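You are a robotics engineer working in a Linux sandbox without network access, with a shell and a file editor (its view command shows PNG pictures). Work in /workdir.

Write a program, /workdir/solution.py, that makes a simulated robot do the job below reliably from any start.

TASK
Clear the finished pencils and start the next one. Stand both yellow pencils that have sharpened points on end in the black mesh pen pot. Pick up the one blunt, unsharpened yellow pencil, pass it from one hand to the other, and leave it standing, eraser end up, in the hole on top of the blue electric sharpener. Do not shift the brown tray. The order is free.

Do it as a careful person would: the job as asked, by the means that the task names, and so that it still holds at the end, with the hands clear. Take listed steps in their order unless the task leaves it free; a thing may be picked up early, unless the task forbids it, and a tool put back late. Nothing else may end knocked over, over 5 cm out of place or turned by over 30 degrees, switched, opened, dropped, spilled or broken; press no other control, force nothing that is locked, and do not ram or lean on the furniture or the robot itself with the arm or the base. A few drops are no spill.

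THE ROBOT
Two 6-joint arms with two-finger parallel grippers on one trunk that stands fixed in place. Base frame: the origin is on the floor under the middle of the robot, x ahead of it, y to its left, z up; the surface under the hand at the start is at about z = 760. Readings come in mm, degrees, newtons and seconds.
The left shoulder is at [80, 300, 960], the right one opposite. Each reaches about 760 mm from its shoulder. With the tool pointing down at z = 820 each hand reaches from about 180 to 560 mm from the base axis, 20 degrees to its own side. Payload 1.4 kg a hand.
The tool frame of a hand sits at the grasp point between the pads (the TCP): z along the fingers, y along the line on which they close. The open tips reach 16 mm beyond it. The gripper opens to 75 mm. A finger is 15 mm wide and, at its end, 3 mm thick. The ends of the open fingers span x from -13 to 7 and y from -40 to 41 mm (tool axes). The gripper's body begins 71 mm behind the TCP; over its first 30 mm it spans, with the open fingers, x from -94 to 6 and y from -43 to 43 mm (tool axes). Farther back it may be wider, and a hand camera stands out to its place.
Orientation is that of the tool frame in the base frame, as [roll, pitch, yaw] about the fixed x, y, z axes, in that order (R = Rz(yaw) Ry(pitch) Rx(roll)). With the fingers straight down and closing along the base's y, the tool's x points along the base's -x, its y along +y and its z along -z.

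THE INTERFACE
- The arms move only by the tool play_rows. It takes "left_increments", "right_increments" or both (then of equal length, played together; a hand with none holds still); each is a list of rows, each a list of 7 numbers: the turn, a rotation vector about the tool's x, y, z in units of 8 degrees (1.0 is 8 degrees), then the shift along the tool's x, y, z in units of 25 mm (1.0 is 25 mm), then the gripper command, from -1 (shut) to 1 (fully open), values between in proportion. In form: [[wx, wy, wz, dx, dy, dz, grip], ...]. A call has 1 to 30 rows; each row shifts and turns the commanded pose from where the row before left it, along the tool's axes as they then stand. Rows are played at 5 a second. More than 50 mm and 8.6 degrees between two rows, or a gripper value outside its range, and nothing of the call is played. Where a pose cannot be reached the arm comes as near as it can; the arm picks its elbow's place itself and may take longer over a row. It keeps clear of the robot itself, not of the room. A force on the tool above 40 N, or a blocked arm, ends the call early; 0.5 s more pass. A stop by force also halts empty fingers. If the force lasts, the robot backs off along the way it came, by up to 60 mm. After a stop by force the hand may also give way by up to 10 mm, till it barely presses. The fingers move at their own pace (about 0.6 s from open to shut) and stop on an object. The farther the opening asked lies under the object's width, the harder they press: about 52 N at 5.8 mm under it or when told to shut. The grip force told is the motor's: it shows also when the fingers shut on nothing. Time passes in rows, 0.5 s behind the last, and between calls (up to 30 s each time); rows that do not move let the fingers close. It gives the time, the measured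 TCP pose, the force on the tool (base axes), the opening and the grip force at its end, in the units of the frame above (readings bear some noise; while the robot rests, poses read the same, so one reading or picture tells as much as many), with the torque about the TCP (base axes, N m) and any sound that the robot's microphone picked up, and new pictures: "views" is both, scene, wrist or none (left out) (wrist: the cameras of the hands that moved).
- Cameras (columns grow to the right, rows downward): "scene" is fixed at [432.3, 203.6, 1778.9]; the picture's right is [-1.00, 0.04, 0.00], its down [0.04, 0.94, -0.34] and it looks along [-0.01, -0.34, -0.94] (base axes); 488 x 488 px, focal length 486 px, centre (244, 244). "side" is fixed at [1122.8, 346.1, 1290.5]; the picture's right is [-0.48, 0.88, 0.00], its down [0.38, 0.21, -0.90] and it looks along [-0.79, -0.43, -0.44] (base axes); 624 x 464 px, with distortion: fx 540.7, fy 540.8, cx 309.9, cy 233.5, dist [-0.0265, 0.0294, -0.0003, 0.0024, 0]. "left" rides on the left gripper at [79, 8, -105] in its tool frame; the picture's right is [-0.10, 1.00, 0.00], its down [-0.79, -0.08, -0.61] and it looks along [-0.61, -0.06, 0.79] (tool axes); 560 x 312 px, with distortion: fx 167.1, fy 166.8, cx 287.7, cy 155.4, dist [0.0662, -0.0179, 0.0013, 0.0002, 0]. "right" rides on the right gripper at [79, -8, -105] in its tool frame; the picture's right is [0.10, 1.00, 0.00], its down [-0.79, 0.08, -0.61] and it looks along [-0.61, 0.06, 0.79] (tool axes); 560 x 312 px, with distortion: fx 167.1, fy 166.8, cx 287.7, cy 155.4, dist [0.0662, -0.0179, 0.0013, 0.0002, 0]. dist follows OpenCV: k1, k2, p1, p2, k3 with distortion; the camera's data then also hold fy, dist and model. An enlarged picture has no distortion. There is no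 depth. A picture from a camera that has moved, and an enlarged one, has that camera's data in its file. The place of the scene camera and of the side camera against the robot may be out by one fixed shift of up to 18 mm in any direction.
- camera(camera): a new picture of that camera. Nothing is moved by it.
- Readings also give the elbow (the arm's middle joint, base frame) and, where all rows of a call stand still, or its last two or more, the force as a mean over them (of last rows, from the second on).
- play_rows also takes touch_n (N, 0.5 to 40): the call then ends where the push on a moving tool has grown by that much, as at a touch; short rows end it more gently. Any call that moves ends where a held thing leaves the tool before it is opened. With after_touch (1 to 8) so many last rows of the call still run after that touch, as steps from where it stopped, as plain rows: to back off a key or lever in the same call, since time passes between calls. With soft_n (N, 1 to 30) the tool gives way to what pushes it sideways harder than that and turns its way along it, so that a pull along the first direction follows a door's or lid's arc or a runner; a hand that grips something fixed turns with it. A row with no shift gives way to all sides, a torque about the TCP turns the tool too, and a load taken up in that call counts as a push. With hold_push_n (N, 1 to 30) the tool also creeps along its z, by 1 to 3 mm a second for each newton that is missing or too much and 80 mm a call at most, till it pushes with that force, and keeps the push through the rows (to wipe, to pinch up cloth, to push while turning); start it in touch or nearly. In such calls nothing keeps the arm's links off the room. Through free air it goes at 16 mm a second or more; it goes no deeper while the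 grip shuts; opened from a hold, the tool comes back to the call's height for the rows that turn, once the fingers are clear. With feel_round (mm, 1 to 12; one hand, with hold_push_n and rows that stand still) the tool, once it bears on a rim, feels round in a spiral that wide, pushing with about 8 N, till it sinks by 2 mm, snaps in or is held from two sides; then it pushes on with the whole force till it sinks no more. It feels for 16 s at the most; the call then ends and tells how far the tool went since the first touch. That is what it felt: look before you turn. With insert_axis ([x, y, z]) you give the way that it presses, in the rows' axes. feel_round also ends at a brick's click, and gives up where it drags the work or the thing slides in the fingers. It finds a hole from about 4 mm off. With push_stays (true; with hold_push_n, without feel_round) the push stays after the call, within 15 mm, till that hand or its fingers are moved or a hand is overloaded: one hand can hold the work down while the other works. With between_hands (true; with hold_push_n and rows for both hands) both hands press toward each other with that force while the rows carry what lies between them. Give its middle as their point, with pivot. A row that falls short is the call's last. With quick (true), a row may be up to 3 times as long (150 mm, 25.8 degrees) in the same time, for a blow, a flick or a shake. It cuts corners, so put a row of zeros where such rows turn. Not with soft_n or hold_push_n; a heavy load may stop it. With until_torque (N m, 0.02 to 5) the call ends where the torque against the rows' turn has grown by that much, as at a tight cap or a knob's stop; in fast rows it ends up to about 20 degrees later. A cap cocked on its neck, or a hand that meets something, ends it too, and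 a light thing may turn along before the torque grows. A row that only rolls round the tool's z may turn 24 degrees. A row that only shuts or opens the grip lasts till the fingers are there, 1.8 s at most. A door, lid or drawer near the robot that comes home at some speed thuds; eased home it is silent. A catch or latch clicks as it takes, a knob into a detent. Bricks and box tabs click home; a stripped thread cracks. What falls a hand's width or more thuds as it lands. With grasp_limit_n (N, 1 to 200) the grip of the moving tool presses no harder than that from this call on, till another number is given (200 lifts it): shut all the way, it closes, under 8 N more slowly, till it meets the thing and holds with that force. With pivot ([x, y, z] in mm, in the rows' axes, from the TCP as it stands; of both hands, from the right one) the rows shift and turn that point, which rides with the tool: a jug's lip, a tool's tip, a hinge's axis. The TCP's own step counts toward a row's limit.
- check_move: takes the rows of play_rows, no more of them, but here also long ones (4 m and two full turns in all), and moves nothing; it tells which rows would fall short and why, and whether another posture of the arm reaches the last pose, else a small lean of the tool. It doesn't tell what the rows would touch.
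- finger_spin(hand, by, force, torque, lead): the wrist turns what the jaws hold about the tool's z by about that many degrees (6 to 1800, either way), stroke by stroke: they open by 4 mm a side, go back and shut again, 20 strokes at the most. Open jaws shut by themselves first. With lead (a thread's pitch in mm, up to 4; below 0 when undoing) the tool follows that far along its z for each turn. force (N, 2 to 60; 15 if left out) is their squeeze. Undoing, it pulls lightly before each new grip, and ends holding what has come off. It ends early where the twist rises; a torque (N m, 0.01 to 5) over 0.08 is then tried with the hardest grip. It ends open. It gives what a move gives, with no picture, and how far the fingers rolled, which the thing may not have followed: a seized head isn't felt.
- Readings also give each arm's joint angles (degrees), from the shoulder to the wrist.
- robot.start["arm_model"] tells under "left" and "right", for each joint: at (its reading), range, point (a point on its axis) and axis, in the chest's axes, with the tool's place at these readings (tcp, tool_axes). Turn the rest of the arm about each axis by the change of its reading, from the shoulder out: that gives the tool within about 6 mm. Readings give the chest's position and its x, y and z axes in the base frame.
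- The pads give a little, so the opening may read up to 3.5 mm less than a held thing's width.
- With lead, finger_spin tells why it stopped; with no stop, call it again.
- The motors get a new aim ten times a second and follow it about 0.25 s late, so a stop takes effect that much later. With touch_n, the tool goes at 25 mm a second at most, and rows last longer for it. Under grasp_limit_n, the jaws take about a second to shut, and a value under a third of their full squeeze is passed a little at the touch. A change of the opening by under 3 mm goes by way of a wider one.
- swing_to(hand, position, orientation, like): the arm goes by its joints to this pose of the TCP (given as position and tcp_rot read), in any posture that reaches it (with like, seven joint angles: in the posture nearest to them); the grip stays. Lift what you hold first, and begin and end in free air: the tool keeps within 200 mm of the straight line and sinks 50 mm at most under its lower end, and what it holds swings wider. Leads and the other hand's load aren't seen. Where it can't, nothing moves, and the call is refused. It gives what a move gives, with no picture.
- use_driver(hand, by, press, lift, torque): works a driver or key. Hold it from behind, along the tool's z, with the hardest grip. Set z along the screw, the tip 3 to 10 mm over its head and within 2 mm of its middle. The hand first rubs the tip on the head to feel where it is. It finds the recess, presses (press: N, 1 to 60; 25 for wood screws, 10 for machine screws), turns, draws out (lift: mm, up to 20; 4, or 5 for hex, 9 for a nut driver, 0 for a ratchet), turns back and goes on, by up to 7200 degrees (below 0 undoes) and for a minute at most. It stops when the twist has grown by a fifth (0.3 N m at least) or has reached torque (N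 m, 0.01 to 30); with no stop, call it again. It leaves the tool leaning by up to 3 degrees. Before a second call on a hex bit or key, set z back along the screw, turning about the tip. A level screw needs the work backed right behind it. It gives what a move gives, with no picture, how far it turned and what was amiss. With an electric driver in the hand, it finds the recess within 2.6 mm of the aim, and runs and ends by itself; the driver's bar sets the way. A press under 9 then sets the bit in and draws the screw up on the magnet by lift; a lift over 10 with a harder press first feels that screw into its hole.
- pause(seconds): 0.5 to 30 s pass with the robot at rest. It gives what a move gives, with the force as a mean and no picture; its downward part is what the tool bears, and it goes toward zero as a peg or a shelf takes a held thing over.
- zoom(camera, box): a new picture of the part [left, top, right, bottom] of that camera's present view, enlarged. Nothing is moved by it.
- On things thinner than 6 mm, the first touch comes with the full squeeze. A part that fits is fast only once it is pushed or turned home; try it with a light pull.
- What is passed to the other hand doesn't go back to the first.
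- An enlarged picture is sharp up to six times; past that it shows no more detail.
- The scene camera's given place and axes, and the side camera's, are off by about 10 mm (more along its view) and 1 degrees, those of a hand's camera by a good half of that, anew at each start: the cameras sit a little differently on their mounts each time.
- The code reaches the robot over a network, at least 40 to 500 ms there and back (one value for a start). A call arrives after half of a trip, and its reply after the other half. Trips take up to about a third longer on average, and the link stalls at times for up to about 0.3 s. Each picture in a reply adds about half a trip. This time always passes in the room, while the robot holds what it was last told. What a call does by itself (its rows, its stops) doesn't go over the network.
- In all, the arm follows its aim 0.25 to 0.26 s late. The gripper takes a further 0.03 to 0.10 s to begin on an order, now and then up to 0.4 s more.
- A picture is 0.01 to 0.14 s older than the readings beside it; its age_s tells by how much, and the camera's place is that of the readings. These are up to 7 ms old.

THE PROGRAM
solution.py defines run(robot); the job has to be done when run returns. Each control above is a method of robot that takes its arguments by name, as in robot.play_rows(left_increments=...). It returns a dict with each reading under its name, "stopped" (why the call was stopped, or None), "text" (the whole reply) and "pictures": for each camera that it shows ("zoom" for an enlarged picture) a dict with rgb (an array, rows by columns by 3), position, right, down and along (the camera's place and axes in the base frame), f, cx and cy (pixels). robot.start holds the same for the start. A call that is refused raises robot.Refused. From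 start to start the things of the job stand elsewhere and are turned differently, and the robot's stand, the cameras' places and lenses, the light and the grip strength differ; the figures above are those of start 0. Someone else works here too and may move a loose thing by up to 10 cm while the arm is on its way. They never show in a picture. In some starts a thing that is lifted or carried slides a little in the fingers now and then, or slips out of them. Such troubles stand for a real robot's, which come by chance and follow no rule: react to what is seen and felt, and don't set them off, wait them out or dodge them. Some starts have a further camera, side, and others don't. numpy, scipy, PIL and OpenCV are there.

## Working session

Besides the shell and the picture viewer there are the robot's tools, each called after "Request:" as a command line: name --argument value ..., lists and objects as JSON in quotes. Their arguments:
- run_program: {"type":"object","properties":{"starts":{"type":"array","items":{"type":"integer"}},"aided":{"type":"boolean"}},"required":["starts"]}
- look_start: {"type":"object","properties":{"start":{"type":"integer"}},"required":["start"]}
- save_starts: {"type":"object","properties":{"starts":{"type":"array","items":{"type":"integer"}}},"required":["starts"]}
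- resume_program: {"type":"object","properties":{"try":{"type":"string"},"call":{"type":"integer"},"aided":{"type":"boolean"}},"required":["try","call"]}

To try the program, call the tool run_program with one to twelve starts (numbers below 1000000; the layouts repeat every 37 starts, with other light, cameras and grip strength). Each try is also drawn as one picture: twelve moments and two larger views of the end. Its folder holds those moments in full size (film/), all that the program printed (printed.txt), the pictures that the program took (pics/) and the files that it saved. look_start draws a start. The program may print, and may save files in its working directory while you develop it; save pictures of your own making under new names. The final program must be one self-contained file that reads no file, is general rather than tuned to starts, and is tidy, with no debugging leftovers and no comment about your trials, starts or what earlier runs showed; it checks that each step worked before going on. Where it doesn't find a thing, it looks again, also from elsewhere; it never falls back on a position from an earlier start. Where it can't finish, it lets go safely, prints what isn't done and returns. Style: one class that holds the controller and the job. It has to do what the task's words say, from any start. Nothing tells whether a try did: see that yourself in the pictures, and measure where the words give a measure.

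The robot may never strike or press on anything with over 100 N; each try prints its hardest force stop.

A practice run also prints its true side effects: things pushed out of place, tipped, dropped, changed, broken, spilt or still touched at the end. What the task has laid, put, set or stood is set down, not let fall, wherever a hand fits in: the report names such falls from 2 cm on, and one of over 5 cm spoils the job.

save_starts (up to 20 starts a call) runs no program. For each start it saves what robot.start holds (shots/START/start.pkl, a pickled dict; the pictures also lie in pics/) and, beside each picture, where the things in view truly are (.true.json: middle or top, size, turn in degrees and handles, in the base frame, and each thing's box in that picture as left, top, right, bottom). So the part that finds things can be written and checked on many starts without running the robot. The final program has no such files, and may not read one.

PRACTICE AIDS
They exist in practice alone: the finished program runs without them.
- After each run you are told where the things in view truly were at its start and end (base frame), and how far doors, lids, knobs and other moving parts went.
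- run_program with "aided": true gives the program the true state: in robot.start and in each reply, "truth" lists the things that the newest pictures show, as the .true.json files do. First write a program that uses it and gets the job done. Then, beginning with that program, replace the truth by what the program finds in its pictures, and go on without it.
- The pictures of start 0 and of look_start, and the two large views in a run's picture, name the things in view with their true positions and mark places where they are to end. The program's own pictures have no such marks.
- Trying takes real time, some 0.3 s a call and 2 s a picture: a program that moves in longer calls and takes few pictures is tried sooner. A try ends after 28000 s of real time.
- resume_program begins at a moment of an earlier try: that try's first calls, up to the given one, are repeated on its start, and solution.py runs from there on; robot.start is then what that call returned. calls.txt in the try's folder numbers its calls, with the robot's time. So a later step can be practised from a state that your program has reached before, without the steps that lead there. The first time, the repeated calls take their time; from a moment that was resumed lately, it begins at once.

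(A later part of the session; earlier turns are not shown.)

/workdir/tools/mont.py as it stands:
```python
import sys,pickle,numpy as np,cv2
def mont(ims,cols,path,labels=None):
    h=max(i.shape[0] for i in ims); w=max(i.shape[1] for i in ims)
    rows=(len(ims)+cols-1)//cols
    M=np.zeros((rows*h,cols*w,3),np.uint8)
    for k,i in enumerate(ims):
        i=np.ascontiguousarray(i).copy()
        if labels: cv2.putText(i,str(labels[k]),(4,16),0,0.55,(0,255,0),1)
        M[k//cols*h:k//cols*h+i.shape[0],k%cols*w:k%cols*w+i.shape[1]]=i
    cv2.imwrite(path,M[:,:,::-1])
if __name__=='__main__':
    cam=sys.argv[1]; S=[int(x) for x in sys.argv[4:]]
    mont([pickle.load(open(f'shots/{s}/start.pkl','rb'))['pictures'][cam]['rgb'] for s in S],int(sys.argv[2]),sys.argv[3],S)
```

Request:
run_program --starts '[825287,645049,518808,942702,381212,564860,710300,549789,438750,363787,301575,963489]'

```text
start 825287: the program ran to its end; ended at 598 s after 335 calls; force stops 0; side effects: none; picture: runs/027_start825287/film.png
truly, at the start (base frame, mm): sharpened pencil middle [471.0, -70.0, 764.0], turned 138.0 degrees; pen pot top [729.0, -23.0, 764.0], turned 48.0 degrees; sharpened pencil middle [534.0, -152.0, 820.0], turned -173.0 degrees; unsharpened pencil middle [544.0, -245.0, 821.0], turned 2.0 degrees; electric sharpener hole top [423.0, 191.0, 872.0], turned -96.0 degrees; shavings bin middle [410.0, 203.0, 859.0], turned -96.0 degrees; steel ruler middle [403.0, -271.0, 780.0], turned -90.0 degrees; sharpener rotor middle [423.0, 191.0, 874.0], turned to -0.0 degrees (shut 0.0, open 360.0); electric pencil sharpener middle [423.0, 191.0, 840.0], turned -96.0 degrees; hole punch lever middle [525.0, -338.0, 846.0], turned to -0.0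 degrees (shut 0.0, open 16.0); sharpener lead middle [498.0, 272.0, 771.0]; pencil tray middle [535.0, -262.0, 802.0], turned -90.0 degrees; hole punch middle [535.0, -338.0, 807.0], turned -90.0 degrees; small barrel plug middle [414.0, 137.0, 781.0], turned -6.0 degrees; extension cord middle [484.0, 181.0, 710.0]; eraser middle [360.0, 490.0, 766.0], turned -65.0 degrees
truly, at the end (base frame, mm): sharpened pencil middle [746.0, -36.0, 843.0], turned -41.0 degrees; pen pot top [729.0, -23.0, 764.0], turned 48.0 degrees; sharpened pencil middle [709.0, -29.0, 842.0], turned -5.0 degrees; unsharpened pencil middle [423.0, 191.0, 967.0], turned 166.0 degrees; electric sharpener hole top [423.0, 191.0, 872.0], turned -96.0 degrees; eraser middle [360.0, 490.0, 766.0], turned -65.0 degrees; hole punch lever middle [525.0, -338.0, 846.0], turned to -0.0 degrees (shut 0.0, open 16.0); thick black cable middle [384.0, -681.0, 753.0]; notepad middle [460.0, 650.0, 764.0], turned -86.0 degrees; sharpener rotor middle [423.0, 191.0, 874.0], turned to -0.0 degrees (shut 0.0, open 360.0); hole punch middle [535.0, -338.0, 807.0], turned -90.0 degrees; shavings bin middle [410.0, 203.0, 859.0], turned -96.0 degrees; steel ruler middle [403.0, -271.0, 780.0], turned -90.0 degrees; thick cable connector middle [584.0, -674.0, 788.0], turned 27.0 degrees; marker pen middle [600.0, 450.0, 769.0], turned -10.0 degrees
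truly, parts that move: sharpener rotor turns from 0 (shut) to 360 (open) degrees: -0 at the start, -0 to -0 on the way, -0 at the end; hole punch lever turns from 0 (shut) to 16 (open) degrees: -0 at the start, -0 to -0 on the way, -0 at the end; clamp lever turns from -3 (shut) to 75 (open) degrees: -0.5 at the start, -0.5 to -0.5 on the way, -0.5 at the end
Done.

start 645049: the program ran to its end; ended at 524 s after 292 calls; force stops 0; side effects: none; picture: runs/027_start645049/film.png
truly, at the start (base frame, mm): sharpened pencil middle [496.0, -23.0, 764.0], turned 53.0 degrees; pen pot top [685.0, -26.0, 764.0], turned -165.0 degrees; sharpened pencil middle [584.0, -152.0, 820.0], turned -173.0 degrees; unsharpened pencil middle [594.0, -245.0, 821.0], turned 2.0 degrees; electric sharpener hole top [473.0, 191.0, 872.0], turned -96.0 degrees; steel ruler middle [453.0, -271.0, 780.0], turned -90.0 degrees; shavings bin middle [460.0, 203.0, 859.0], turned -96.0 degrees; electric pencil sharpener middle [473.0, 191.0, 840.0], turned -96.0 degrees; hole punch lever middle [575.0, -338.0, 846.0], turned to -0.0 degrees (shut 0.0, open 16.0); sharpener lead middle [548.0, 272.0, 771.0]; small barrel plug middle [464.0, 137.0, 781.0], turned -6.0 degrees; pencil tray middle [585.0, -262.0, 802.0], turned -90.0 degrees; hole punch middle [585.0, -338.0, 807.0], turned -90.0 degrees; eraser middle [410.0, 490.0, 766.0], turned -65.0 degrees; extension cord middle [534.0, 181.0, 710.0]; square work board middle [661.0, -301.0, 782.0], turned -89.0 degrees
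truly, at the end (base frame, mm): sharpened pencil middle [706.0, -29.0, 843.0], turned 5.0 degrees; pen pot top [685.0, -26.0, 764.0], turned -165.0 degrees; sharpened pencil middle [704.0, -20.0, 841.0], turned -173.0 degrees; unsharpened pencil middle [473.0, 191.0, 967.0], turned -79.0 degrees; electric sharpener hole top [473.0, 191.0, 872.0], turned -96.0 degrees; eraser middle [410.0, 490.0, 766.0], turned -65.0 degrees; thick black cable middle [434.0, -681.0, 753.0]; hole punch lever middle [575.0, -338.0, 846.0], turned to -0.0 degrees (shut 0.0, open 16.0); notepad middle [510.0, 650.0, 764.0], turned -86.0 degrees; steel ruler middle [453.0, -271.0, 780.0], turned -90.0 degrees; hole punch middle [585.0, -338.0, 807.0], turned -90.0 degrees; thick cable connector middle [634.0, -674.0, 788.0], turned 27.0 degrees; shavings bin middle [460.0, 203.0, 859.0], turned -96.0 degrees
truly, parts that move: hole punch lever turns from 0 (shut) to 16 (open) degrees: -0 at the start, -0 to -0 on the way, -0 at the end; sharpener rotor turns from 0 (shut) to 360 (open) degrees: -0 at the start, -0 to -0 on the way, -0 at the end; clamp lever turns from -3 (shut) to 75 (open) degrees: -0.5 at the start, -0.5 to -0.5 on the way, -0.5 at the end
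Done.

start 518808: the program ran to its end; ended at 614 s after 287 calls; force stops 0; side effects: none; picture: runs/027_start518808/film.png
truly, at the start (base frame, mm): sharpened pencil middle [390.0, 14.0, 764.0], turned 178.0 degrees; pen pot top [568.0, -43.0, 764.0], turned 6.0 degrees; sharpened pencil middle [534.0, -152.0, 820.0], turned -173.0 degrees; unsharpened pencil middle [544.0, -245.0, 821.0], turned 2.0 degrees; electric sharpener hole top [423.0, 191.0, 872.0], turned -96.0 degrees; shavings bin middle [410.0, 203.0, 859.0], turned -96.0 degrees; steel ruler middle [403.0, -271.0, 780.0], turned -90.0 degrees; sharpener rotor middle [423.0, 191.0, 874.0], turned to -0.0 degrees (shut 0.0, open 360.0); electric pencil sharpener middle [423.0, 191.0, 840.0], turned -96.0 degrees; hole punch lever middle [525.0, -338.0, 846.0], turned to -0.0 degrees (shut 0.0, open 16.0); sharpener lead middle [498.0, 272.0, 771.0]; pencil tray middle [535.0, -262.0, 802.0], turned -90.0 degrees; hole punch middle [535.0, -338.0, 807.0], turned -90.0 degrees; small barrel plug middle [414.0, 137.0, 781.0], turned -6.0 degrees; eraser middle [360.0, 490.0, 766.0], turned -65.0 degrees; extension cord middle [484.0, 181.0, 710.0]
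truly, at the end (base frame, mm): sharpened pencil middle [588.0, -39.0, 842.0], turned 178.0 degrees; pen pot top [568.0, -43.0, 764.0], turned 6.0 degrees; sharpened pencil middle [554.0, -26.0, 844.0], turned 114.0 degrees; unsharpened pencil middle [423.0, 190.0, 967.0], turned 118.0 degrees; electric sharpener hole top [423.0, 191.0, 872.0], turned -96.0 degrees; eraser middle [360.0, 490.0, 766.0], turned -65.0 degrees; hole punch lever middle [525.0, -338.0, 846.0], turned to -0.0 degrees (shut 0.0, open 16.0); thick black cable middle [384.0, -681.0, 753.0]; notepad middle [460.0, 650.0, 764.0], turned -86.0 degrees; hole punch middle [535.0, -338.0, 807.0], turned -90.0 degrees; steel ruler middle [403.0, -271.0, 780.0], turned -90.0 degrees; shavings bin middle [410.0, 203.0, 859.0], turned -96.0 degrees; thick cable connector middle [584.0, -674.0, 788.0], turned 27.0 degrees; marker pen middle [600.0, 450.0, 769.0], turned -10.0 degrees; pencil tray middle [535.0, -262.0, 802.0], turned -90.0 degrees; electric pencil sharpener middle [423.0, 191.0, 840.0], turned -96.0 degrees
truly, parts that move: sharpener rotor turns from 0 (shut) to 360 (open) degrees: -0 at the start, -0 to -0 on the way, -0 at the end; hole punch lever turns from 0 (shut) to 16 (open) degrees: -0 at the start, -0 to -0 on the way, -0 at the end
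Done.

start 942702: the program ran to its end; ended at 496 s after 279 calls; force stops 0; side effects: none; picture: runs/027_start942702/film.png
truly, at the start (base frame, mm): sharpened pencil middle [461.0, 6.0, 764.0], turned 136.0 degrees; pen pot top [615.0, 64.0, 764.0], turned 65.0 degrees; sharpened pencil middle [584.0, -102.0, 820.0], turned -173.0 degrees; unsharpened pencil middle [594.0, -195.0, 821.0], turned 2.0 degrees; electric sharpener hole top [473.0, 241.0, 872.0], turned -96.0 degrees; steel ruler middle [453.0, -221.0, 780.0], turned -90.0 degrees; shavings bin middle [460.0, 253.0, 859.0], turned -96.0 degrees; sharpener rotor middle [473.0, 241.0, 874.0], turned to -0.0 degrees (shut 0.0, open 360.0); hole punch lever middle [575.0, -288.0, 846.0], turned to -0.0 degrees (shut 0.0, open 16.0); electric pencil sharpener middle [473.0, 241.0, 840.0], turned -96.0 degrees; hole punch middle [585.0, -288.0, 807.0], turned -90.0 degrees; small barrel plug middle [464.0, 187.0, 781.0], turned -6.0 degrees; pencil tray middle [585.0, -212.0, 802.0], turned -90.0 degrees; sharpener lead middle [548.0, 322.0, 771.0]; eraser middle [410.0, 540.0, 766.0], turned -65.0 degrees; square work board middle [661.0, -251.0, 782.0], turned -89.0 degrees
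truly, at the end (base frame, mm): sharpened pencil middle [636.0, 66.0, 843.0], turned 7.0 degrees; pen pot top [615.0, 64.0, 764.0], turned 65.0 degrees; sharpened pencil middle [593.0, 63.0, 844.0], turned -157.0 degrees; unsharpened pencil middle [473.0, 240.0, 967.0], turned 16.0 degrees; electric sharpener hole top [473.0, 241.0, 872.0], turned -96.0 degrees; eraser middle [410.0, 540.0, 766.0], turned -65.0 degrees; thick black cable middle [434.0, -631.0, 753.0]; shavings bin middle [460.0, 253.0, 859.0], turned -96.0 degrees; notepad middle [510.0, 700.0, 764.0], turned -86.0 degrees; hole punch lever middle [574.0, -287.0, 846.0], turned to -0.0 degrees (shut 0.0, open 16.0); electric pencil sharpener middle [473.0, 241.0, 840.0], turned -96.0 degrees; thin black lead middle [423.0, -753.0, 727.0]; thick cable connector middle [634.0, -624.0, 788.0], turned 27.0 degrees; sharpener lead middle [548.0, 322.0, 771.0]
truly, parts that move: sharpener rotor turns from 0 (shut) to 360 (open) degrees: -0 at the start, -0 to -0 on the way, -0 at the end; hole punch lever turns from 0 (shut) to 16 (open) degrees: -0 at the start, -0 to -0 on the way, -0 at the end
Done.

start 381212: the program ran to its end; ended at 584 s after 327 calls; force stops 0; side effects: none; picture: runs/027_start381212/film.png
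truly, at the start (base frame, mm): sharpened pencil middle [511.0, -50.0, 764.0], turned 133.0 degrees; pen pot top [782.0, -40.0, 764.0], turned 149.0 degrees; sharpened pencil middle [584.0, -152.0, 820.0], turned -173.0 degrees; unsharpened pencil middle [594.0, -245.0, 821.0], turned 2.0 degrees; electric sharpener hole top [473.0, 191.0, 872.0], turned -96.0 degrees; shavings bin middle [460.0, 203.0, 859.0], turned -96.0 degrees; steel ruler middle [453.0, -271.0, 780.0], turned -90.0 degrees; sharpener rotor middle [473.0, 191.0, 874.0], turned to -0.0 degrees (shut 0.0, open 360.0); electric pencil sharpener middle [473.0, 191.0, 840.0], turned -96.0 degrees; hole punch lever middle [575.0, -338.0, 846.0], turned to -0.0 degrees (shut 0.0, open 16.0); sharpener lead middle [548.0, 272.0, 771.0]; small barrel plug middle [464.0, 137.0, 781.0], turned -6.0 degrees; pencil tray middle [585.0, -262.0, 802.0], turned -90.0 degrees; hole punch middle [585.0, -338.0, 807.0], turned -90.0 degrees; eraser middle [410.0, 490.0, 766.0], turned -65.0 degrees; extension cord middle [534.0, 181.0, 710.0]
truly, at the end (base frame, mm): sharpened pencil middle [765.0, -52.0, 843.0], turned -142.0 degrees; pen pot top [782.0, -40.0, 764.0], turned 149.0 degrees; sharpened pencil middle [760.0, -46.0, 844.0], turned -142.0 degrees; unsharpened pencil middle [473.0, 191.0, 967.0], turned -62.0 degrees; electric sharpener hole top [473.0, 191.0, 872.0], turned -96.0 degrees; eraser middle [410.0, 490.0, 766.0], turned -65.0 degrees; thick black cable middle [434.0, -681.0, 753.0]; notepad middle [510.0, 650.0, 764.0], turned -86.0 degrees; hole punch lever middle [575.0, -338.0, 846.0], turned to -0.0 degrees (shut 0.0, open 16.0); sharpener rotor middle [473.0, 191.0, 874.0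], turned to -0.0 degrees (shut 0.0, open 360.0); steel ruler middle [453.0, -271.0, 780.0], turned -90.0 degrees; shavings bin middle [460.0, 203.0, 859.0], turned -96.0 degrees; hole punch middle [585.0, -338.0, 807.0], turned -90.0 degrees
truly, parts that move: sharpener rotor turns from 0 (shut) to 360 (open) degrees: -0 at the start, -0 to -0 on the way, -0 at the end; hole punch lever turns from 0 (shut) to 16 (open) degrees: -0 at the start, -0 to -0 on the way, -0 at the end; clamp lever turns from -3 (shut) to 75 (open) degrees: -0.5 at the start, -0.5 to -0.5 on the way, -0.5 at the end
Done.

start 564860: the program ran to its end; ended at 517 s after 278 calls; force stops 0; side effects: none; picture: runs/027_start564860/film.png
truly, at the start (base frame, mm): sharpened pencil middle [420.0, 50.0, 764.0], turned 153.0 degrees; pen pot top [608.0, 11.0, 764.0], turned 4.0 degrees; sharpened pencil middle [584.0, -102.0, 820.0], turned -173.0 degrees; unsharpened pencil middle [594.0, -195.0, 821.0], turned 2.0 degrees; electric sharpener hole top [473.0, 241.0, 872.0], turned -96.0 degrees; steel ruler middle [453.0, -221.0, 780.0], turned -90.0 degrees; shavings bin middle [460.0, 253.0, 859.0], turned -96.0 degrees; sharpener rotor middle [473.0, 241.0, 874.0], turned to -0.0 degrees (shut 0.0, open 360.0); hole punch lever middle [575.0, -288.0, 846.0], turned to -0.0 degrees (shut 0.0, open 16.0); electric pencil sharpener middle [473.0, 241.0, 840.0], turned -96.0 degrees; hole punch middle [585.0, -288.0, 807.0], turned -90.0 degrees; small barrel plug middle [464.0, 187.0, 781.0], turned -6.0 degrees; pencil tray middle [585.0, -212.0, 802.0], turned -90.0 degrees; sharpener lead middle [548.0, 322.0, 771.0]; eraser middle [410.0, 540.0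, 766.0], turned -65.0 degrees; square work board middle [661.0, -251.0, 782.0], turned -89.0 degrees
truly, at the end (base frame, mm): sharpened pencil middle [627.0, 14.0, 841.0], turned -175.0 degrees; pen pot top [608.0, 11.0, 764.0], turned 4.0 degrees; sharpened pencil middle [589.0, -1.0, 844.0], turned -166.0 degrees; unsharpened pencil middle [474.0, 241.0, 967.0], turned -136.0 degrees; electric sharpener hole top [473.0, 241.0, 872.0], turned -96.0 degrees; eraser middle [410.0, 540.0, 766.0], turned -65.0 degrees; thick black cable middle [434.0, -631.0, 753.0]; shavings bin middle [460.0, 253.0, 859.0], turned -96.0 degrees; notepad middle [510.0, 700.0, 764.0], turned -86.0 degrees; electric pencil sharpener middle [473.0, 241.0, 840.0], turned -96.0 degrees; hole punch lever middle [575.0, -287.0, 846.0], turned to -0.0 degrees (shut 0.0, open 16.0); sharpener lead middle [548.0, 322.0, 771.0]; thin black lead middle [423.0, -753.0, 727.0]; thick cable connector middle [634.0, -624.0, 788.0], turned 27.0 degrees
truly, parts that move: sharpener rotor turns from 0 (shut) to 360 (open) degrees: -0 at the start, -0 to -0 on the way, -0 at the end; hole punch lever turns from 0 (shut) to 16 (open) degrees: -0 at the start, -0 to -0 on the way, -0 at the end
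Done.

start 710300: the program ran to its end; ended at 739 s after 376 calls; force stops 0; side effects: none; picture: runs/027_start710300/film.png
truly, at the start (base frame, mm): sharpened pencil middle [473.0, -156.0, 764.0], turned 179.0 degrees; pen pot top [749.0, -34.0, 764.0], turned 47.0 degrees; sharpened pencil middle [634.0, -202.0, 820.0], turned -173.0 degrees; unsharpened pencil middle [644.0, -295.0, 821.0], turned 2.0 degrees; electric sharpener hole top [523.0, 141.0, 872.0], turned -96.0 degrees; steel ruler middle [503.0, -321.0, 780.0], turned -90.0 degrees; shavings bin middle [510.0, 153.0, 859.0], turned -96.0 degrees; eraser middle [460.0, 440.0, 766.0], turned -65.0 degrees; sharpener rotor middle [523.0, 141.0, 874.0], turned to -0.0 degrees (shut 0.0, open 360.0); electric pencil sharpener middle [523.0, 141.0, 840.0], turned -96.0 degrees; sharpener lead middle [598.0, 222.0, 771.0]; hole punch lever middle [625.0, -388.0, 846.0], turned to -0.0 degrees (shut 0.0, open 16.0); pencil tray middle [635.0, -312.0, 802.0], turned -90.0 degrees; small barrel plug middle [514.0, 87.0, 781.0], turned -6.0 degrees; hole punch middle [635.0, -388.0, 807.0], turned -90.0 degrees; extension cord middle [584.0, 131.0, 710.0]
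truly, at the end (base frame, mm): sharpened pencil middle [763.0, -50.0, 842.0], turned 154.0 degrees; pen pot top [749.0, -34.0, 764.0], turned 47.0 degrees; sharpened pencil middle [768.0, -39.0, 841.0], turned 160.0 degrees; unsharpened pencil middle [523.0, 141.0, 967.0], turned -133.0 degrees; electric sharpener hole top [523.0, 141.0, 872.0], turned -96.0 degrees; eraser middle [460.0, 440.0, 766.0], turned -65.0 degrees; hole punch lever middle [625.0, -388.0, 846.0], turned to -0.0 degrees (shut 0.0, open 16.0); steel ruler middle [503.0, -321.0, 780.0], turned -90.0 degrees; notepad middle [560.0, 600.0, 764.0], turned -86.0 degrees; thick black cable middle [484.0, -731.0, 753.0]; hole punch middle [635.0, -388.0, 807.0], turned -90.0 degrees
truly, parts that move: sharpener rotor turns from 0 (shut) to 360 (open) degrees: -0 at the start, -0 to -0 on the way, -0 at the end; hole punch lever turns from 0 (shut) to 16 (open) degrees: -0 at the start, -0 to -0 on the way, -0 at the end; clamp lever turns from -3 (shut) to 75 (open) degrees: -0.5 at the start, -0.5 to -0.5 on the way, -0.5 at the end
Done.

start 549789: the program ran to its end; ended at 597 s after 288 calls; force stops 0; side effects: none; picture: runs/027_start549789/film.png
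truly, at the start (base frame, mm): sharpened pencil middle [419.0, -62.0, 764.0], turned -50.0 degrees; pen pot top [550.0, -24.0, 764.0], turned 3.0 degrees; sharpened pencil middle [534.0, -152.0, 820.0], turned -173.0 degrees; unsharpened pencil middle [544.0, -245.0, 821.0], turned 2.0 degrees; electric sharpener hole top [423.0, 191.0, 872.0], turned -96.0 degrees; shavings bin middle [410.0, 203.0, 859.0], turned -96.0 degrees; steel ruler middle [403.0, -271.0, 780.0], turned -90.0 degrees; sharpener rotor middle [423.0, 191.0, 874.0], turned to -0.0 degrees (shut 0.0, open 360.0); electric pencil sharpener middle [423.0, 191.0, 840.0], turned -96.0 degrees; hole punch lever middle [525.0, -338.0, 846.0], turned to -0.0 degrees (shut 0.0, open 16.0); sharpener lead middle [498.0, 272.0, 771.0]; pencil tray middle [535.0, -262.0, 802.0], turned -90.0 degrees; hole punch middle [535.0, -338.0, 807.0], turned -90.0 degrees; small barrel plug middle [414.0, 137.0, 781.0], turned -6.0 degrees; eraser middle [360.0, 490.0, 766.0], turned -65.0 degrees; extension cord middle [484.0, 181.0, 710.0]
truly, at the end (base frame, mm): sharpened pencil middle [568.0, -18.0, 841.0], turned -172.0 degrees; pen pot top [550.0, -24.0, 764.0], turned 3.0 degrees; sharpened pencil middle [533.0, -11.0, 844.0], turned 126.0 degrees; unsharpened pencil middle [423.0, 191.0, 967.0], turned -83.0 degrees; electric sharpener hole top [423.0, 191.0, 872.0], turned -96.0 degrees; eraser middle [360.0, 490.0, 766.0], turned -65.0 degrees; hole punch lever middle [525.0, -338.0, 846.0], turned to -0.0 degrees (shut 0.0, open 16.0); notepad middle [460.0, 650.0, 764.0], turned -86.0 degrees; thick black cable middle [384.0, -681.0, 753.0]; hole punch middle [535.0, -338.0, 807.0], turned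 -90.0 degrees; steel ruler middle [403.0, -271.0, 780.0], turned -90.0 degrees; thick cable connector middle [584.0, -674.0, 788.0], turned 27.0 degrees; shavings bin middle [410.0, 203.0, 859.0], turned -96.0 degrees; marker pen middle [600.0, 450.0, 769.0], turned -10.0 degrees; pencil tray middle [535.0, -262.0, 802.0], turned -90.0 degrees
truly, parts that move: sharpener rotor turns from 0 (shut) to 360 (open) degrees: -0 at the start, -0 to -0 on the way, -0 at the end; hole punch lever turns from 0 (shut) to 16 (open) degrees: -0 at the start, -0 to -0 on the way, -0 at the end; clamp lever turns from -3 (shut) to 75 (open) degrees: -0.5 at the start, -0.5 to -0.5 on the way, -0.5 at the end
Done.

start 438750: the program ran to its end; ended at 673 s after 330 calls; force stops 0; side effects: none; picture: runs/027_start438750/film.png
truly, at the start (base frame, mm): sharpened pencil middle [531.0, -93.0, 764.0], turned 79.0 degrees; pen pot top [745.0, -88.0, 764.0], turned 168.0 degrees; sharpened pencil middle [584.0, -202.0, 820.0], turned -173.0 degrees; unsharpened pencil middle [594.0, -295.0, 821.0], turned 2.0 degrees; electric sharpener hole top [473.0, 141.0, 872.0], turned -96.0 degrees; steel ruler middle [453.0, -321.0, 780.0], turned -90.0 degrees; shavings bin middle [460.0, 153.0, 859.0], turned -96.0 degrees; sharpener rotor middle [473.0, 141.0, 874.0], turned to -0.0 degrees (shut 0.0, open 360.0); eraser middle [410.0, 440.0, 766.0], turned -65.0 degrees; electric pencil sharpener middle [473.0, 141.0, 840.0], turned -96.0 degrees; hole punch lever middle [575.0, -388.0, 846.0], turned to -0.0 degrees (shut 0.0, open 16.0); sharpener lead middle [548.0, 222.0, 771.0]; pencil tray middle [585.0, -312.0, 802.0], turned -90.0 degrees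; hole punch middle [585.0, -388.0, 807.0], turned -90.0 degrees; small barrel plug middle [464.0, 87.0, 781.0], turned -6.0 degrees; extension cord middle [534.0, 131.0, 710.0]
truly, at the end (base frame, mm): sharpened pencil middle [765.0, -79.0, 844.0], turned 13.0 degrees; pen pot top [745.0, -88.0, 764.0], turned 168.0 degrees; sharpened pencil middle [764.0, -89.0, 842.0], turned -170.0 degrees; unsharpened pencil middle [474.0, 141.0, 967.0], turned -78.0 degrees; electric sharpener hole top [473.0, 141.0, 872.0], turned -96.0 degrees; eraser middle [410.0, 440.0, 766.0], turned -65.0 degrees; hole punch lever middle [575.0, -388.0, 846.0], turned to -0.0 degrees (shut 0.0, open 16.0); notepad middle [510.0, 600.0, 764.0], turned -86.0 degrees; steel ruler middle [453.0, -321.0, 780.0], turned -90.0 degrees; thick black cable middle [434.0, -731.0, 753.0]; hole punch middle [585.0, -388.0, 807.0], turned -90.0 degrees; pencil tray middle [585.0, -312.0, 802.0], turned -90.0 degrees
truly, parts that move: sharpener rotor turns from 0 (shut) to 360 (open) degrees: -0 at the start, -0 to -0 on the way, -0 at the end; hole punch lever turns from 0 (shut) to 16 (open) degrees: -0 at the start, -0 to -0 on the way, -0 at the end; clamp lever turns from -3 (shut) to 75 (open) degrees: -0.5 at the start, -0.5 to -0.5 on the way, -0.5 at the end
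Done.

start 363787: the program ran to its end; ended at 619 s after 339 calls; force stops 0; side effects: none; picture: runs/027_start363787/film.png
truly, at the start (base frame, mm): sharpened pencil middle [514.0, -47.0, 764.0], turned -76.0 degrees; pen pot top [621.0, 1.0, 764.0], turned 1.0 degrees; sharpened pencil middle [584.0, -152.0, 820.0], turned -173.0 degrees; unsharpened pencil middle [594.0, -245.0, 821.0], turned 2.0 degrees; electric sharpener hole top [473.0, 191.0, 872.0], turned -96.0 degrees; shavings bin middle [460.0, 203.0, 859.0], turned -96.0 degrees; steel ruler middle [453.0, -271.0, 780.0], turned -90.0 degrees; electric pencil sharpener middle [473.0, 191.0, 840.0], turned -96.0 degrees; hole punch lever middle [575.0, -338.0, 846.0], turned to -0.0 degrees (shut 0.0, open 16.0); sharpener lead middle [548.0, 272.0, 771.0]; small barrel plug middle [464.0, 137.0, 781.0], turned -6.0 degrees; pencil tray middle [585.0, -262.0, 802.0], turned -90.0 degrees; hole punch middle [585.0, -338.0, 807.0], turned -90.0 degrees; eraser middle [410.0, 490.0, 766.0], turned -65.0 degrees; extension cord middle [534.0, 181.0, 710.0]; square work board middle [661.0, -301.0, 782.0], turned -89.0 degrees
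truly, at the end (base frame, mm): sharpened pencil middle [642.0, 3.0, 844.0], turned 8.0 degrees; pen pot top [621.0, 1.0, 764.0], turned 1.0 degrees; sharpened pencil middle [607.0, -28.0, 854.0], turned -156.0 degrees; unsharpened pencil middle [473.0, 191.0, 967.0], turned -80.0 degrees; electric sharpener hole top [473.0, 191.0, 872.0], turned -96.0 degrees; eraser middle [410.0, 490.0, 766.0], turned -65.0 degrees; thick black cable middle [434.0, -681.0, 753.0]; hole punch lever middle [575.0, -337.0, 846.0], turned to -0.0 degrees (shut 0.0, open 16.0); notepad middle [510.0, 650.0, 764.0], turned -86.0 degrees; steel ruler middle [453.0, -271.0, 780.0], turned -90.0 degrees; hole punch middle [585.0, -337.0, 807.0], turned -90.0 degrees; shavings bin middle [460.0, 203.0, 859.0], turned -96.0 degrees
truly, parts that move: hole punch lever turns from 0 (shut) to 16 (open) degrees: -0 at the start, -0 to -0 on the way, -0 at the end; sharpener rotor turns from 0 (shut) to 360 (open) degrees: -0 at the start, -0 to -0 on the way, -0 at the end
Done.

start 301575: the program ran to its end; ended at 588 s after 333 calls; force stops 0; side effects: none; picture: runs/027_start301575/film.png
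truly, at the start (base frame, mm): sharpened pencil middle [452.0, -71.0, 764.0], turned -89.0 degrees; pen pot top [700.0, -101.0, 764.0], turned -20.0 degrees; sharpened pencil middle [584.0, -202.0, 820.0], turned -173.0 degrees; unsharpened pencil middle [594.0, -295.0, 821.0], turned 2.0 degrees; electric sharpener hole top [473.0, 141.0, 872.0], turned -96.0 degrees; steel ruler middle [453.0, -321.0, 780.0], turned -90.0 degrees; shavings bin middle [460.0, 153.0, 859.0], turned -96.0 degrees; sharpener rotor middle [473.0, 141.0, 874.0], turned to -0.0 degrees (shut 0.0, open 360.0); eraser middle [410.0, 440.0, 766.0], turned -65.0 degrees; electric pencil sharpener middle [473.0, 141.0, 840.0], turned -96.0 degrees; hole punch lever middle [575.0, -388.0, 846.0], turned to -0.0 degrees (shut 0.0, open 16.0); sharpener lead middle [548.0, 222.0, 771.0]; pencil tray middle [585.0, -312.0, 802.0], turned -90.0 degrees; hole punch middle [585.0, -388.0, 807.0], turned -90.0 degrees; small barrel plug middle [464.0, 87.0, 781.0], turned -6.0 degrees; extension cord middle [534.0, 131.0, 710.0]
truly, at the end (base frame, mm): sharpened pencil middle [719.0, -95.0, 841.0], turned -169.0 degrees; pen pot top [700.0, -101.0, 764.0], turned -20.0 degrees; sharpened pencil middle [722.0, -103.0, 844.0], turned 12.0 degrees; unsharpened pencil middle [473.0, 141.0, 967.0], turned -93.0 degrees; electric sharpener hole top [473.0, 141.0, 872.0], turned -96.0 degrees; eraser middle [410.0, 440.0, 766.0], turned -65.0 degrees; hole punch lever middle [575.0, -388.0, 846.0], turned to -0.0 degrees (shut 0.0, open 16.0); notepad middle [510.0, 600.0, 764.0], turned -86.0 degrees; steel ruler middle [453.0, -321.0, 780.0], turned -90.0 degrees; thick black cable middle [434.0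, -731.0, 753.0]; hole punch middle [585.0, -388.0, 807.0], turned -90.0 degrees
truly, parts that move: sharpener rotor turns from 0 (shut) to 360 (open) degrees: -0 at the start, -0 to -0 on the way, -0 at the end; hole punch lever turns from 0 (shut) to 16 (open) degrees: -0 at the start, -0 to -0 on the way, -0 at the end; clamp lever turns from -3 (shut) to 75 (open) degrees: -0.5 at the start, -0.5 to -0.5 on the way, -0.5 at the end
Done.

start 963489: the program ran to its end; ended at 720 s after 383 calls; force stops 0; side effects: none; picture: runs/027_start963489/film.png
truly, at the start (base frame, mm): sharpened pencil middle [540.0, 82.0, 764.0], turned 17.0 degrees; pen pot top [709.0, 81.0, 764.0], turned -101.0 degrees; sharpened pencil middle [634.0, -102.0, 820.0], turned -173.0 degrees; unsharpened pencil middle [644.0, -195.0, 821.0], turned 2.0 degrees; electric sharpener hole top [523.0, 241.0, 872.0], turned -96.0 degrees; shavings bin middle [510.0, 253.0, 859.0], turned -96.0 degrees; sharpener rotor middle [523.0, 241.0, 874.0], turned to -0.0 degrees (shut 0.0, open 360.0); electric pencil sharpener middle [523.0, 241.0, 840.0], turned -96.0 degrees; steel ruler middle [503.0, -221.0, 780.0], turned -90.0 degrees; small barrel plug middle [514.0, 187.0, 781.0], turned -6.0 degrees; hole punch lever middle [625.0, -288.0, 846.0], turned to -0.0 degrees (shut 0.0, open 16.0); sharpener lead middle [598.0, 322.0, 771.0]; hole punch middle [635.0, -288.0, 807.0], turned -90.0 degrees; extension cord middle [584.0, 231.0, 710.0]; pencil tray middle [635.0, -212.0, 802.0], turned -90.0 degrees; eraser middle [460.0, 540.0, 766.0], turned -65.0 degrees
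truly, at the end (base frame, mm): sharpened pencil middle [720.0, 97.0, 841.0], turned -129.0 degrees; pen pot top [709.0, 81.0, 764.0], turned -101.0 degrees; sharpened pencil middle [728.0, 90.0, 842.0], turned -133.0 degrees; unsharpened pencil middle [522.0, 241.0, 967.0], turned -20.0 degrees; electric sharpener hole top [523.0, 241.0, 872.0], turned -96.0 degrees; eraser middle [460.0, 540.0, 766.0], turned -65.0 degrees; thick black cable middle [484.0, -631.0, 753.0]; shavings bin middle [510.0, 253.0, 859.0], turned -96.0 degrees
truly, parts that move: sharpener rotor turns from 0 (shut) to 360 (open) degrees: -0 at the start, -0 to -0 on the way, -0 at the end; hole punch lever turns from 0 (shut) to 16 (open) degrees: -0 at the start, -0 to -0 on the way, -0 at the end; clamp lever turns from -3 (shut) to 75 (open) degrees: -0.5 at the start, -0.5 to -0.5 on the way, -0.5 at the end
Done.
```

View /workdir/runs/027_start363787/film.png

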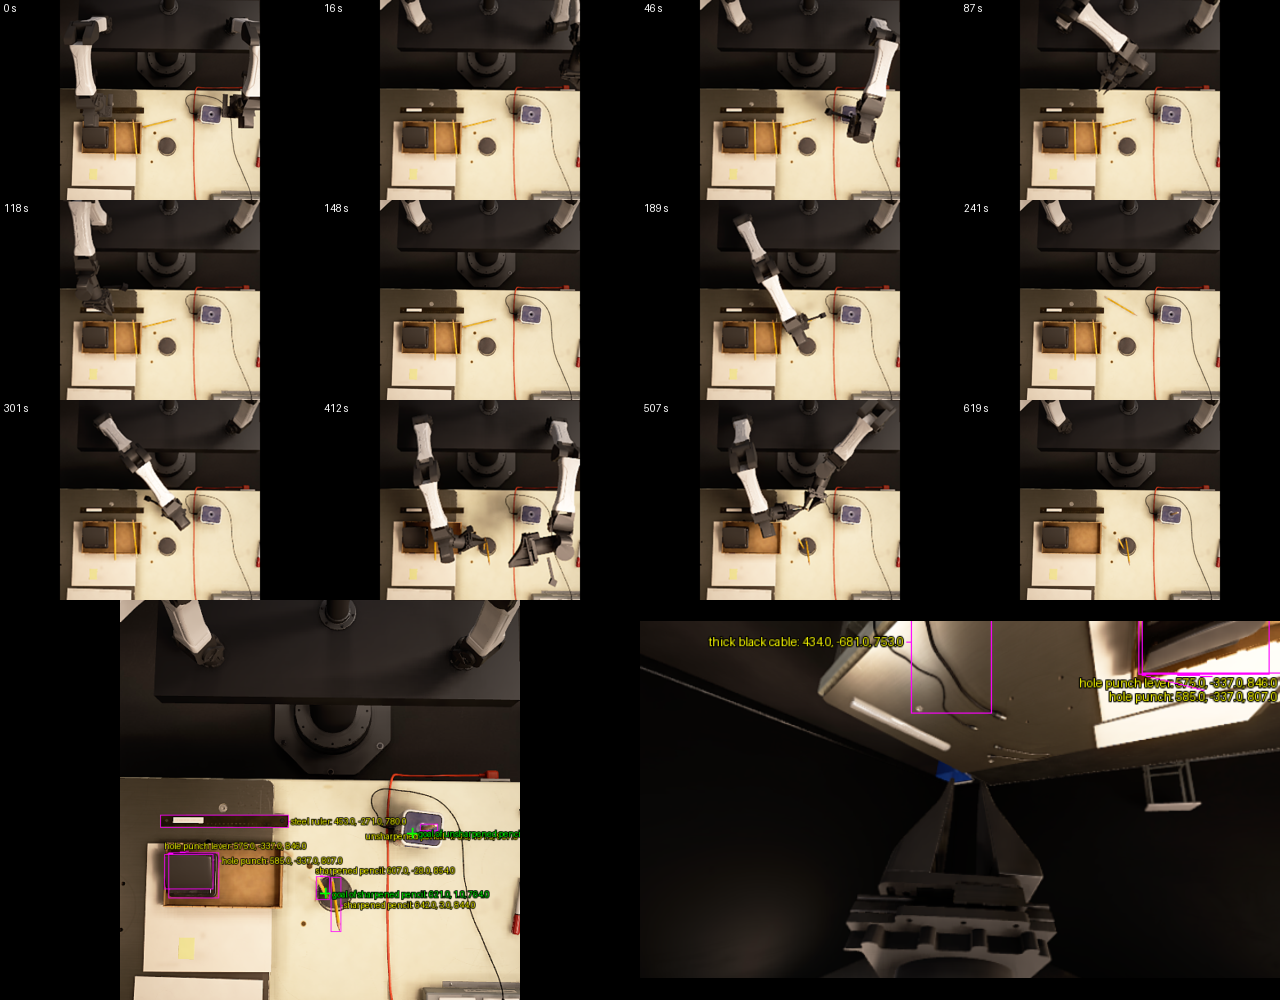

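```bash
cd /workdir && ls runs/027_start363787 runs/027_start363787/film && ls runs/027_start363787/pics | grep png | tail -30 && for d in runs/027_*; do echo "== $d"; cat $d/printed.txt; done
```

```text
runs/027_start363787:
calls.txt
film
film.png
pics
printed.txt
solution.py

runs/027_start363787/film:
00_0s.png
01_16s.png
02_46s.png
03_87s.png
04_118s.png
05_148s.png
06_189s.png
07_241s.png
08_301s.png
09_412s.png
10_507s.png
11_619s.png
271_scene.png
272_zoom.png
273_zoom.png
274_zoom.png
275_zoom.png
276_zoom.png
277_zoom.png
279_zoom.png
280_zoom.png
300_zoom.png
302_zoom.png
305_zoom.png
308_zoom.png
309_zoom.png
310_zoom.png
331_zoom.png
334_zoom.png
338_zoom.png
342_zoom.png
344_zoom.png
362_zoom.png
363_zoom.png
369_scene.png
370_zoom.png
371_zoom.png
372_zoom.png
373_zoom.png
374_zoom.png
376_zoom.png
378_zoom.png
== runs/027_start301575
Done.
== runs/027_start363787
Done.
== runs/027_start381212
Done.
== runs/027_start438750
Done.
== runs/027_start518808
Done.
== runs/027_start549789
Done.
== runs/027_start564860
Done.
== runs/027_start645049
Done.
== runs/027_start710300
Done.
== runs/027_start825287
Done.
== runs/027_start942702
Done.
== runs/027_start963489
Done.
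```

```bash
cd /workdir && cat tools/m.py; cat runs/027_start363787/calls.txt | awk '{print substr($0,1,170)}' | sed -n '185,262p'; ls runs/027_start363787/pics | grep png | tr '\n' ' '
```

```text
import sys,glob,cv2,os
sys.path.insert(0,'tools')
from mont import mont
# m.py run cols out ids...
d=sys.argv[1]; d=d if os.path.isdir(d) else glob.glob(f'runs/{int(d):03d}_*')[0]
fs=[]
for i in sys.argv[4:]:
    if '-' in i:
        a,b=i.split('-')
        for k in range(int(a),int(b)+1): fs+=sorted(glob.glob(f'{d}/pics/{k:03d}_*.png'))
    else: fs+=sorted(glob.glob(f'{d}/pics/{int(i):03d}_*.png'))
mont([cv2.imread(f)[:,:,::-1] for f in fs],int(sys.argv[2]),sys.argv[3],[os.path.basename(f) for f in fs])
185 335.7 s play_rows
186 335.8 s zoom
187 336.1 s zoom
188 337.9 s play_rows
189 340.1 s play_rows
190 344.8 s play_rows
191 350.5 s play_rows
192 350.7 s camera
193 350.9 s zoom
194 351.8 s zoom
195 352.1 s zoom
196 352.7 s zoom
197 356.2 s zoom
198 356.4 s zoom
199 356.7 s zoom
200 364.9 s play_rows
201 365.1 s zoom
202 365.3 s zoom
203 367.5 s play_rows
204 368.6 s play_rows
205 369.6 s play_rows
206 370.7 s play_rows
207 371.8 s play_rows
208 372.9 s play_rows
209 374.0 s play_rows
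210 375.1 s play_rows
211 376.4 s play_rows
212 377.4 s play_rows
213 378.7 s play_rows
214 379.7 s play_rows
215 380.6 s play_rows
216 382.3 s play_rows
217 384.9 s play_rows
218 390.9 s play_rows
219 391.0 s zoom
220 396.4 s play_rows
221 396.5 s zoom
222 403.6 s play_rows
223 404.4 s play_rows
224 404.6 s zoom
225 405.0 s zoom
226 405.2 s zoom
227 406.6 s play_rows
228 411.5 s play_rows
229 411.6 s zoom
230 411.9 s zoom
231 414.1 s play_rows
232 416.6 s play_rows
233 423.3 s play_rows
234 424.7 s play_rows
235 430.2 s play_rows
236 430.4 s camera
237 430.6 s zoom
238 431.4 s zoom
239 431.7 s zoom
240 432.2 s zoom
241 435.4 s zoom
242 435.6 s zoom
243 441.9 s play_rows
244 442.0 s zoom
245 442.2 s zoom
246 444.4 s play_rows
247 445.4 s play_rows
248 446.5 s play_rows
249 447.6 s play_rows
250 448.6 s play_rows
251 449.6 s play_rows
252 450.7 s play_rows
253 451.8 s play_rows
254 452.8 s play_rows
255 453.9 s play_rows
256 455.0 s play_rows
257 456.0 s play_rows
258 457.1 s play_rows
259 458.0 s play_rows
260 458.9 s play_rows
261 460.5 s play_rows
262 463.0 s play_rows
000_left.png 000_right.png 000_scene.png 000_side.png 007_scene.png 010_left.png 012_left.png 015_left.png 017_left.png 020_left.png 022_left.png 025_left.png 027_left.png 031_left.png 033_left.png 036_left.png 038_left.png 041_left.png 043_left.png 046_left.png 048_left.png 053_right.png 055_right.png 058_right.png 060_right.png 063_right.png 065_right.png 068_right.png 070_right.png 074_right.png 076_right.png 079_right.png 081_right.png 084_right.png 086_right.png 088_right.png 091_right.png 093_scene.png 094_left.png 095_right.png 096_scene.png 097_zoom.png 098_zoom.png 099_zoom.png 100_zoom.png 102_zoom.png 103_zoom.png 106_zoom.png 107_zoom.png 133_zoom.png 135_zoom.png 137_zoom.png 157_scene.png 158_zoom.png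 159_zoom.png 160_zoom.png 161_zoom.png 162_zoom.png 163_zoom.png 164_zoom.png 165_zoom.png 166_zoom.png 167_zoom.png 168_zoom.png 171_zoom.png 174_zoom.png 178_zoom.png 179_zoom.png 206_zoom.png 210_zoom.png 212_zoom.png 213_zoom.png 214_zoom.png 217_zoom.png 218_zoom.png 224_scene.png 225_zoom.png 226_zoom.png 227_zoom.png 228_zoom.png 229_zoom.png 230_zoom.png 231_zoom.png 233_zoom.png 234_zoom.png 253_zoom.png 255_zoom.png 258_zoom.png 259_zoom.png 260_zoom.png 263_zoom.png 265_zoom.png 271_scene.png 272_zoom.png 273_zoom.png 274_zoom.png 275_zoom.png 276_zoom.png 277_zoom.png 279_zoom.png 280_zoom.png 300_zoom.png 302_zoom.png 305_zoom.png 308_zoom.png 309_zoom.png 310_zoom.png 331_zoom.png 334_zoom.png 338_zoom.png 342_zoom.png 344_zoom.png 362_zoom.png 363_zoom.png 369_scene.png 370_zoom.png 371_zoom.png 372_zoom.png 373_zoom.png 374_zoom.png 376_zoom.png 378_zoom.png 
```

```bash
cd /workdir && grep -n "def " solution.py | awk -F'def ' '{print $1 $2}' | cut -c1-130
```

```text
66:norm(v):
70:unit(v):
74:turn(axis, degrees):
79:turn_vector(R):
83:pose(R, p):
89:spin(axis, degrees):
93:small_pose(v):
97:frame(x, y, origin):
104:inverse(T):
108:apply(T, points):
115:shifted(T, shift):
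119:backed(T, distance):
124:heading(degrees):
129:azimuth(v):
133:angle_between(a, b):
137:combinations(*values):
142:best_first(merit, most):
147:direction(ends):
151:length(ends):
155:points_along(ends, count):
159:distance_to_segment(points, ends):
164:straight_path(A, B, step, angle=5.0):
173:make_arm(hand, errors):
183:mirrored(hand, q):
188:arm_chain(arm, q):
202:forward(arm, q):
206:joints_for(arm, T):
221:joint_room(arm, T):
227:joint_loads(arm, q, slack):
239:joint_errors(arm, q, slack):
245:joint_path(arm, start, goal):
260:box_points(low, high, step):
266:ring_points(centre, radius, count):
282:finger_points(opening):
287:hand_points(opening):
291:link_segments(arm, q):
306:saturation(rgb):
310:make_view(camera, picture):
321:without_paper(view):
327:pixels(view, points):
337:camera_rays(view, uv):
343:eye(view):
347:pixel_size(view, points):
352:at_height(view, points, height):
358:sample(image, uv, outside=None):
367:depths(view, points):
371:visible(view, points):
376:free_depth(view, postures):
391:hiding(view, pencils):
401:desk_grid(height):
407:grid_cells(points):
413:meeting_points(origins, directions, owner, count):
428:hand_camera_pose(arm, view):
434:camera_jacobian(arm, view, T):
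436:    about(points, axes):
445:find_features(view):
462:link_features(features, poses, tolerance):
495:reduced_system(poses, points, seen_by, owner, seen, scale):
521:calibrate(views):
534:    model():
569:stripe_scores(views, segments):
582:yellow_stripes(view):
603:between_edges(view, points, across):
616:paint_ends(view, spine, across, rough):
634:trace_paint(view, ends, reach):
672:fit_paint(views, ends, spread, reach, stretch=30.0, axes=np.eye(3)):
681:        misses(state):
696:paint_of(ends, blunt):
700:pencil_of(paint, blunt):
706:goes_on(views, paint):
717:lying_pencil(view, stripe, others):
737:follow_pencil(views, ends, blunt, spread, reach, axes=np.eye(3), with_end=True):
744:held_pencil(views, tool, ends, blunt):
757:potted_pencils(view, rim):
777:seated_pencil(views, hole):
795:outline(shape, count=72):
803:brightening(view, inner, outer):
809:fit_outline(views, shape, spread, reach=6.0):
827:        misses(state):
840:pot_guess(view):
853:desk_colour(view):
860:sharpener_guess(view):
879:level_error(views):
889:region(mask, height):
894:disc(centre, radius, top):
898:large_parts(mask, size):
904:rectangle(middle, angle, size):
909:best_rectangle(image, size, angles, border):
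920:fixed_obstacles(view, pencils):
922:    colours(height):
948:make_room(obstacles, clouds):
955:arm_cloud(arm, q, opening):
960:clearances(room, points):
967:clearance(room, points):
971:arm_clearances(arm, room, T, opening):
980:arm_clearance(arm, room, T, opening=OPENING):
984:find_route(arm, room, start, goal, load, margin):
989:    gaps(q):
995:    blocked(a, b):
1019:plan_views(arm, room, lens, targets, earlier):
1057:fingers_reach(down):
1062:make_grip(at, tilt, flip, depth):
1069:lying_frame(ends):
1073:lies_flat(ends):
1078:hover(arm, T, height=60.0):
1085:reach_merit(arm, *stages):
1091:gap_merit(gap):
1095:best_clear(merit, gaps, most=1500):
1108:best_poses(arm, room, stages, bonus, most=1500):
1115:pot_frames(rim, standing):
1130:plan_potting(arm, room, grip, frames, bonus, most=1500):
1137:plan_seating(arm, room, grip, hole, most=1500):
1144:possible_picks(arm, room, ends, reversible):
1162:plan_drawing_out(arm, room, T, ends):
1173:tilt_cost(flat):
1178:laying_spots(arms, room, uses, reversible):
1199:plan_laying(arm, room, grip, frames, merit):
1206:hands_gap(grip, roll, second_grip):
1214:plan_meeting(giver, taker, room, grip, second_grip):
1228:        gaps(k):
1250:    __init__(self, robot):
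1265:    read_pose(self, hand):
1269:    read_joints(self, hand):
1272:    take_readings(self, reply):
1280:    joints(self, hand):
1285:    tool(self, hand):
1288:    posture(self, hand):
1291:    grips_pencil(self, hand):
1294:    carries(self, hand):
1297:    held_ends(self):
1300:    resting(self, without=None):
1305:    room(self, hand=None, without=None, more=()):
1317:    aimed_joints(self, hand):
1320:    send(self, hand, joints):
1337:    play(self, hand, path):
1356:    line(self, hand, goal, step=15.0):
1359:    steer(self, hand, goal, step, gain=1.0):
1364:    glide(self, hand, goal, way, step):
1378:    try_travel(self, hand, goal):
1388:    travel(self, hand, goal):
1392:    park(self, *hands):
1394:        off(hand):
1403:    set_opening(self, hand, width):
1407:    withdraw(self, hand):
1414:    release(self, hand, way_out):
1420:    placed(self, camera, picture):
1431:    picture(self, camera):
1434:    close_up(self, camera, points, margin=30.0):
1447:    look_at(self, targets, earlier, keep_clear=(), margin=30.0):
1456:    search(self, find, targets, views, least=2, **options):
1465:    tour(self):
1474:    calibrate(self):
1496:    find_shape(self, scene, others, known, guess_in, spread):
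1498:        fit(guess, views):
1510:    still_there(self, pencil):
1514:    find_lying(self, view, others):
1528:    check_pot(self, expected):
1533:        find(views):
1543:    check_sharpener(self):
1551:    missing(self):
1554:    look_round(self):
1583:    look_from_above(self):
1594:    measure_grip(self, views):
1602:    confirm(self, shape, name, keep_clear):
1604:        find(views):
1616:    grip_uses(self, blunt):
1620:        rate(plan, wanted):
1634:    choose_pick(self, pencil):
1648:    choose_pencil(self):
1657:    pick_up(self):
1685:    sweep(self, poses):
1690:    bring(self, plan):
1710:    lay_down(self):
1725:    put_in_pot(self):
1740:    hand_over(self):
1748:        plan(grip):
1757:        take_pose(back):
1778:    put_in_sharpener(self):
1785:        upright(point):
1788:        find_hole(views):
1809:    next_step(self):
1825:    left_to_do(self):
1829:    attempt(self, step):
1838:    run(self):
1853:run(robot):
```

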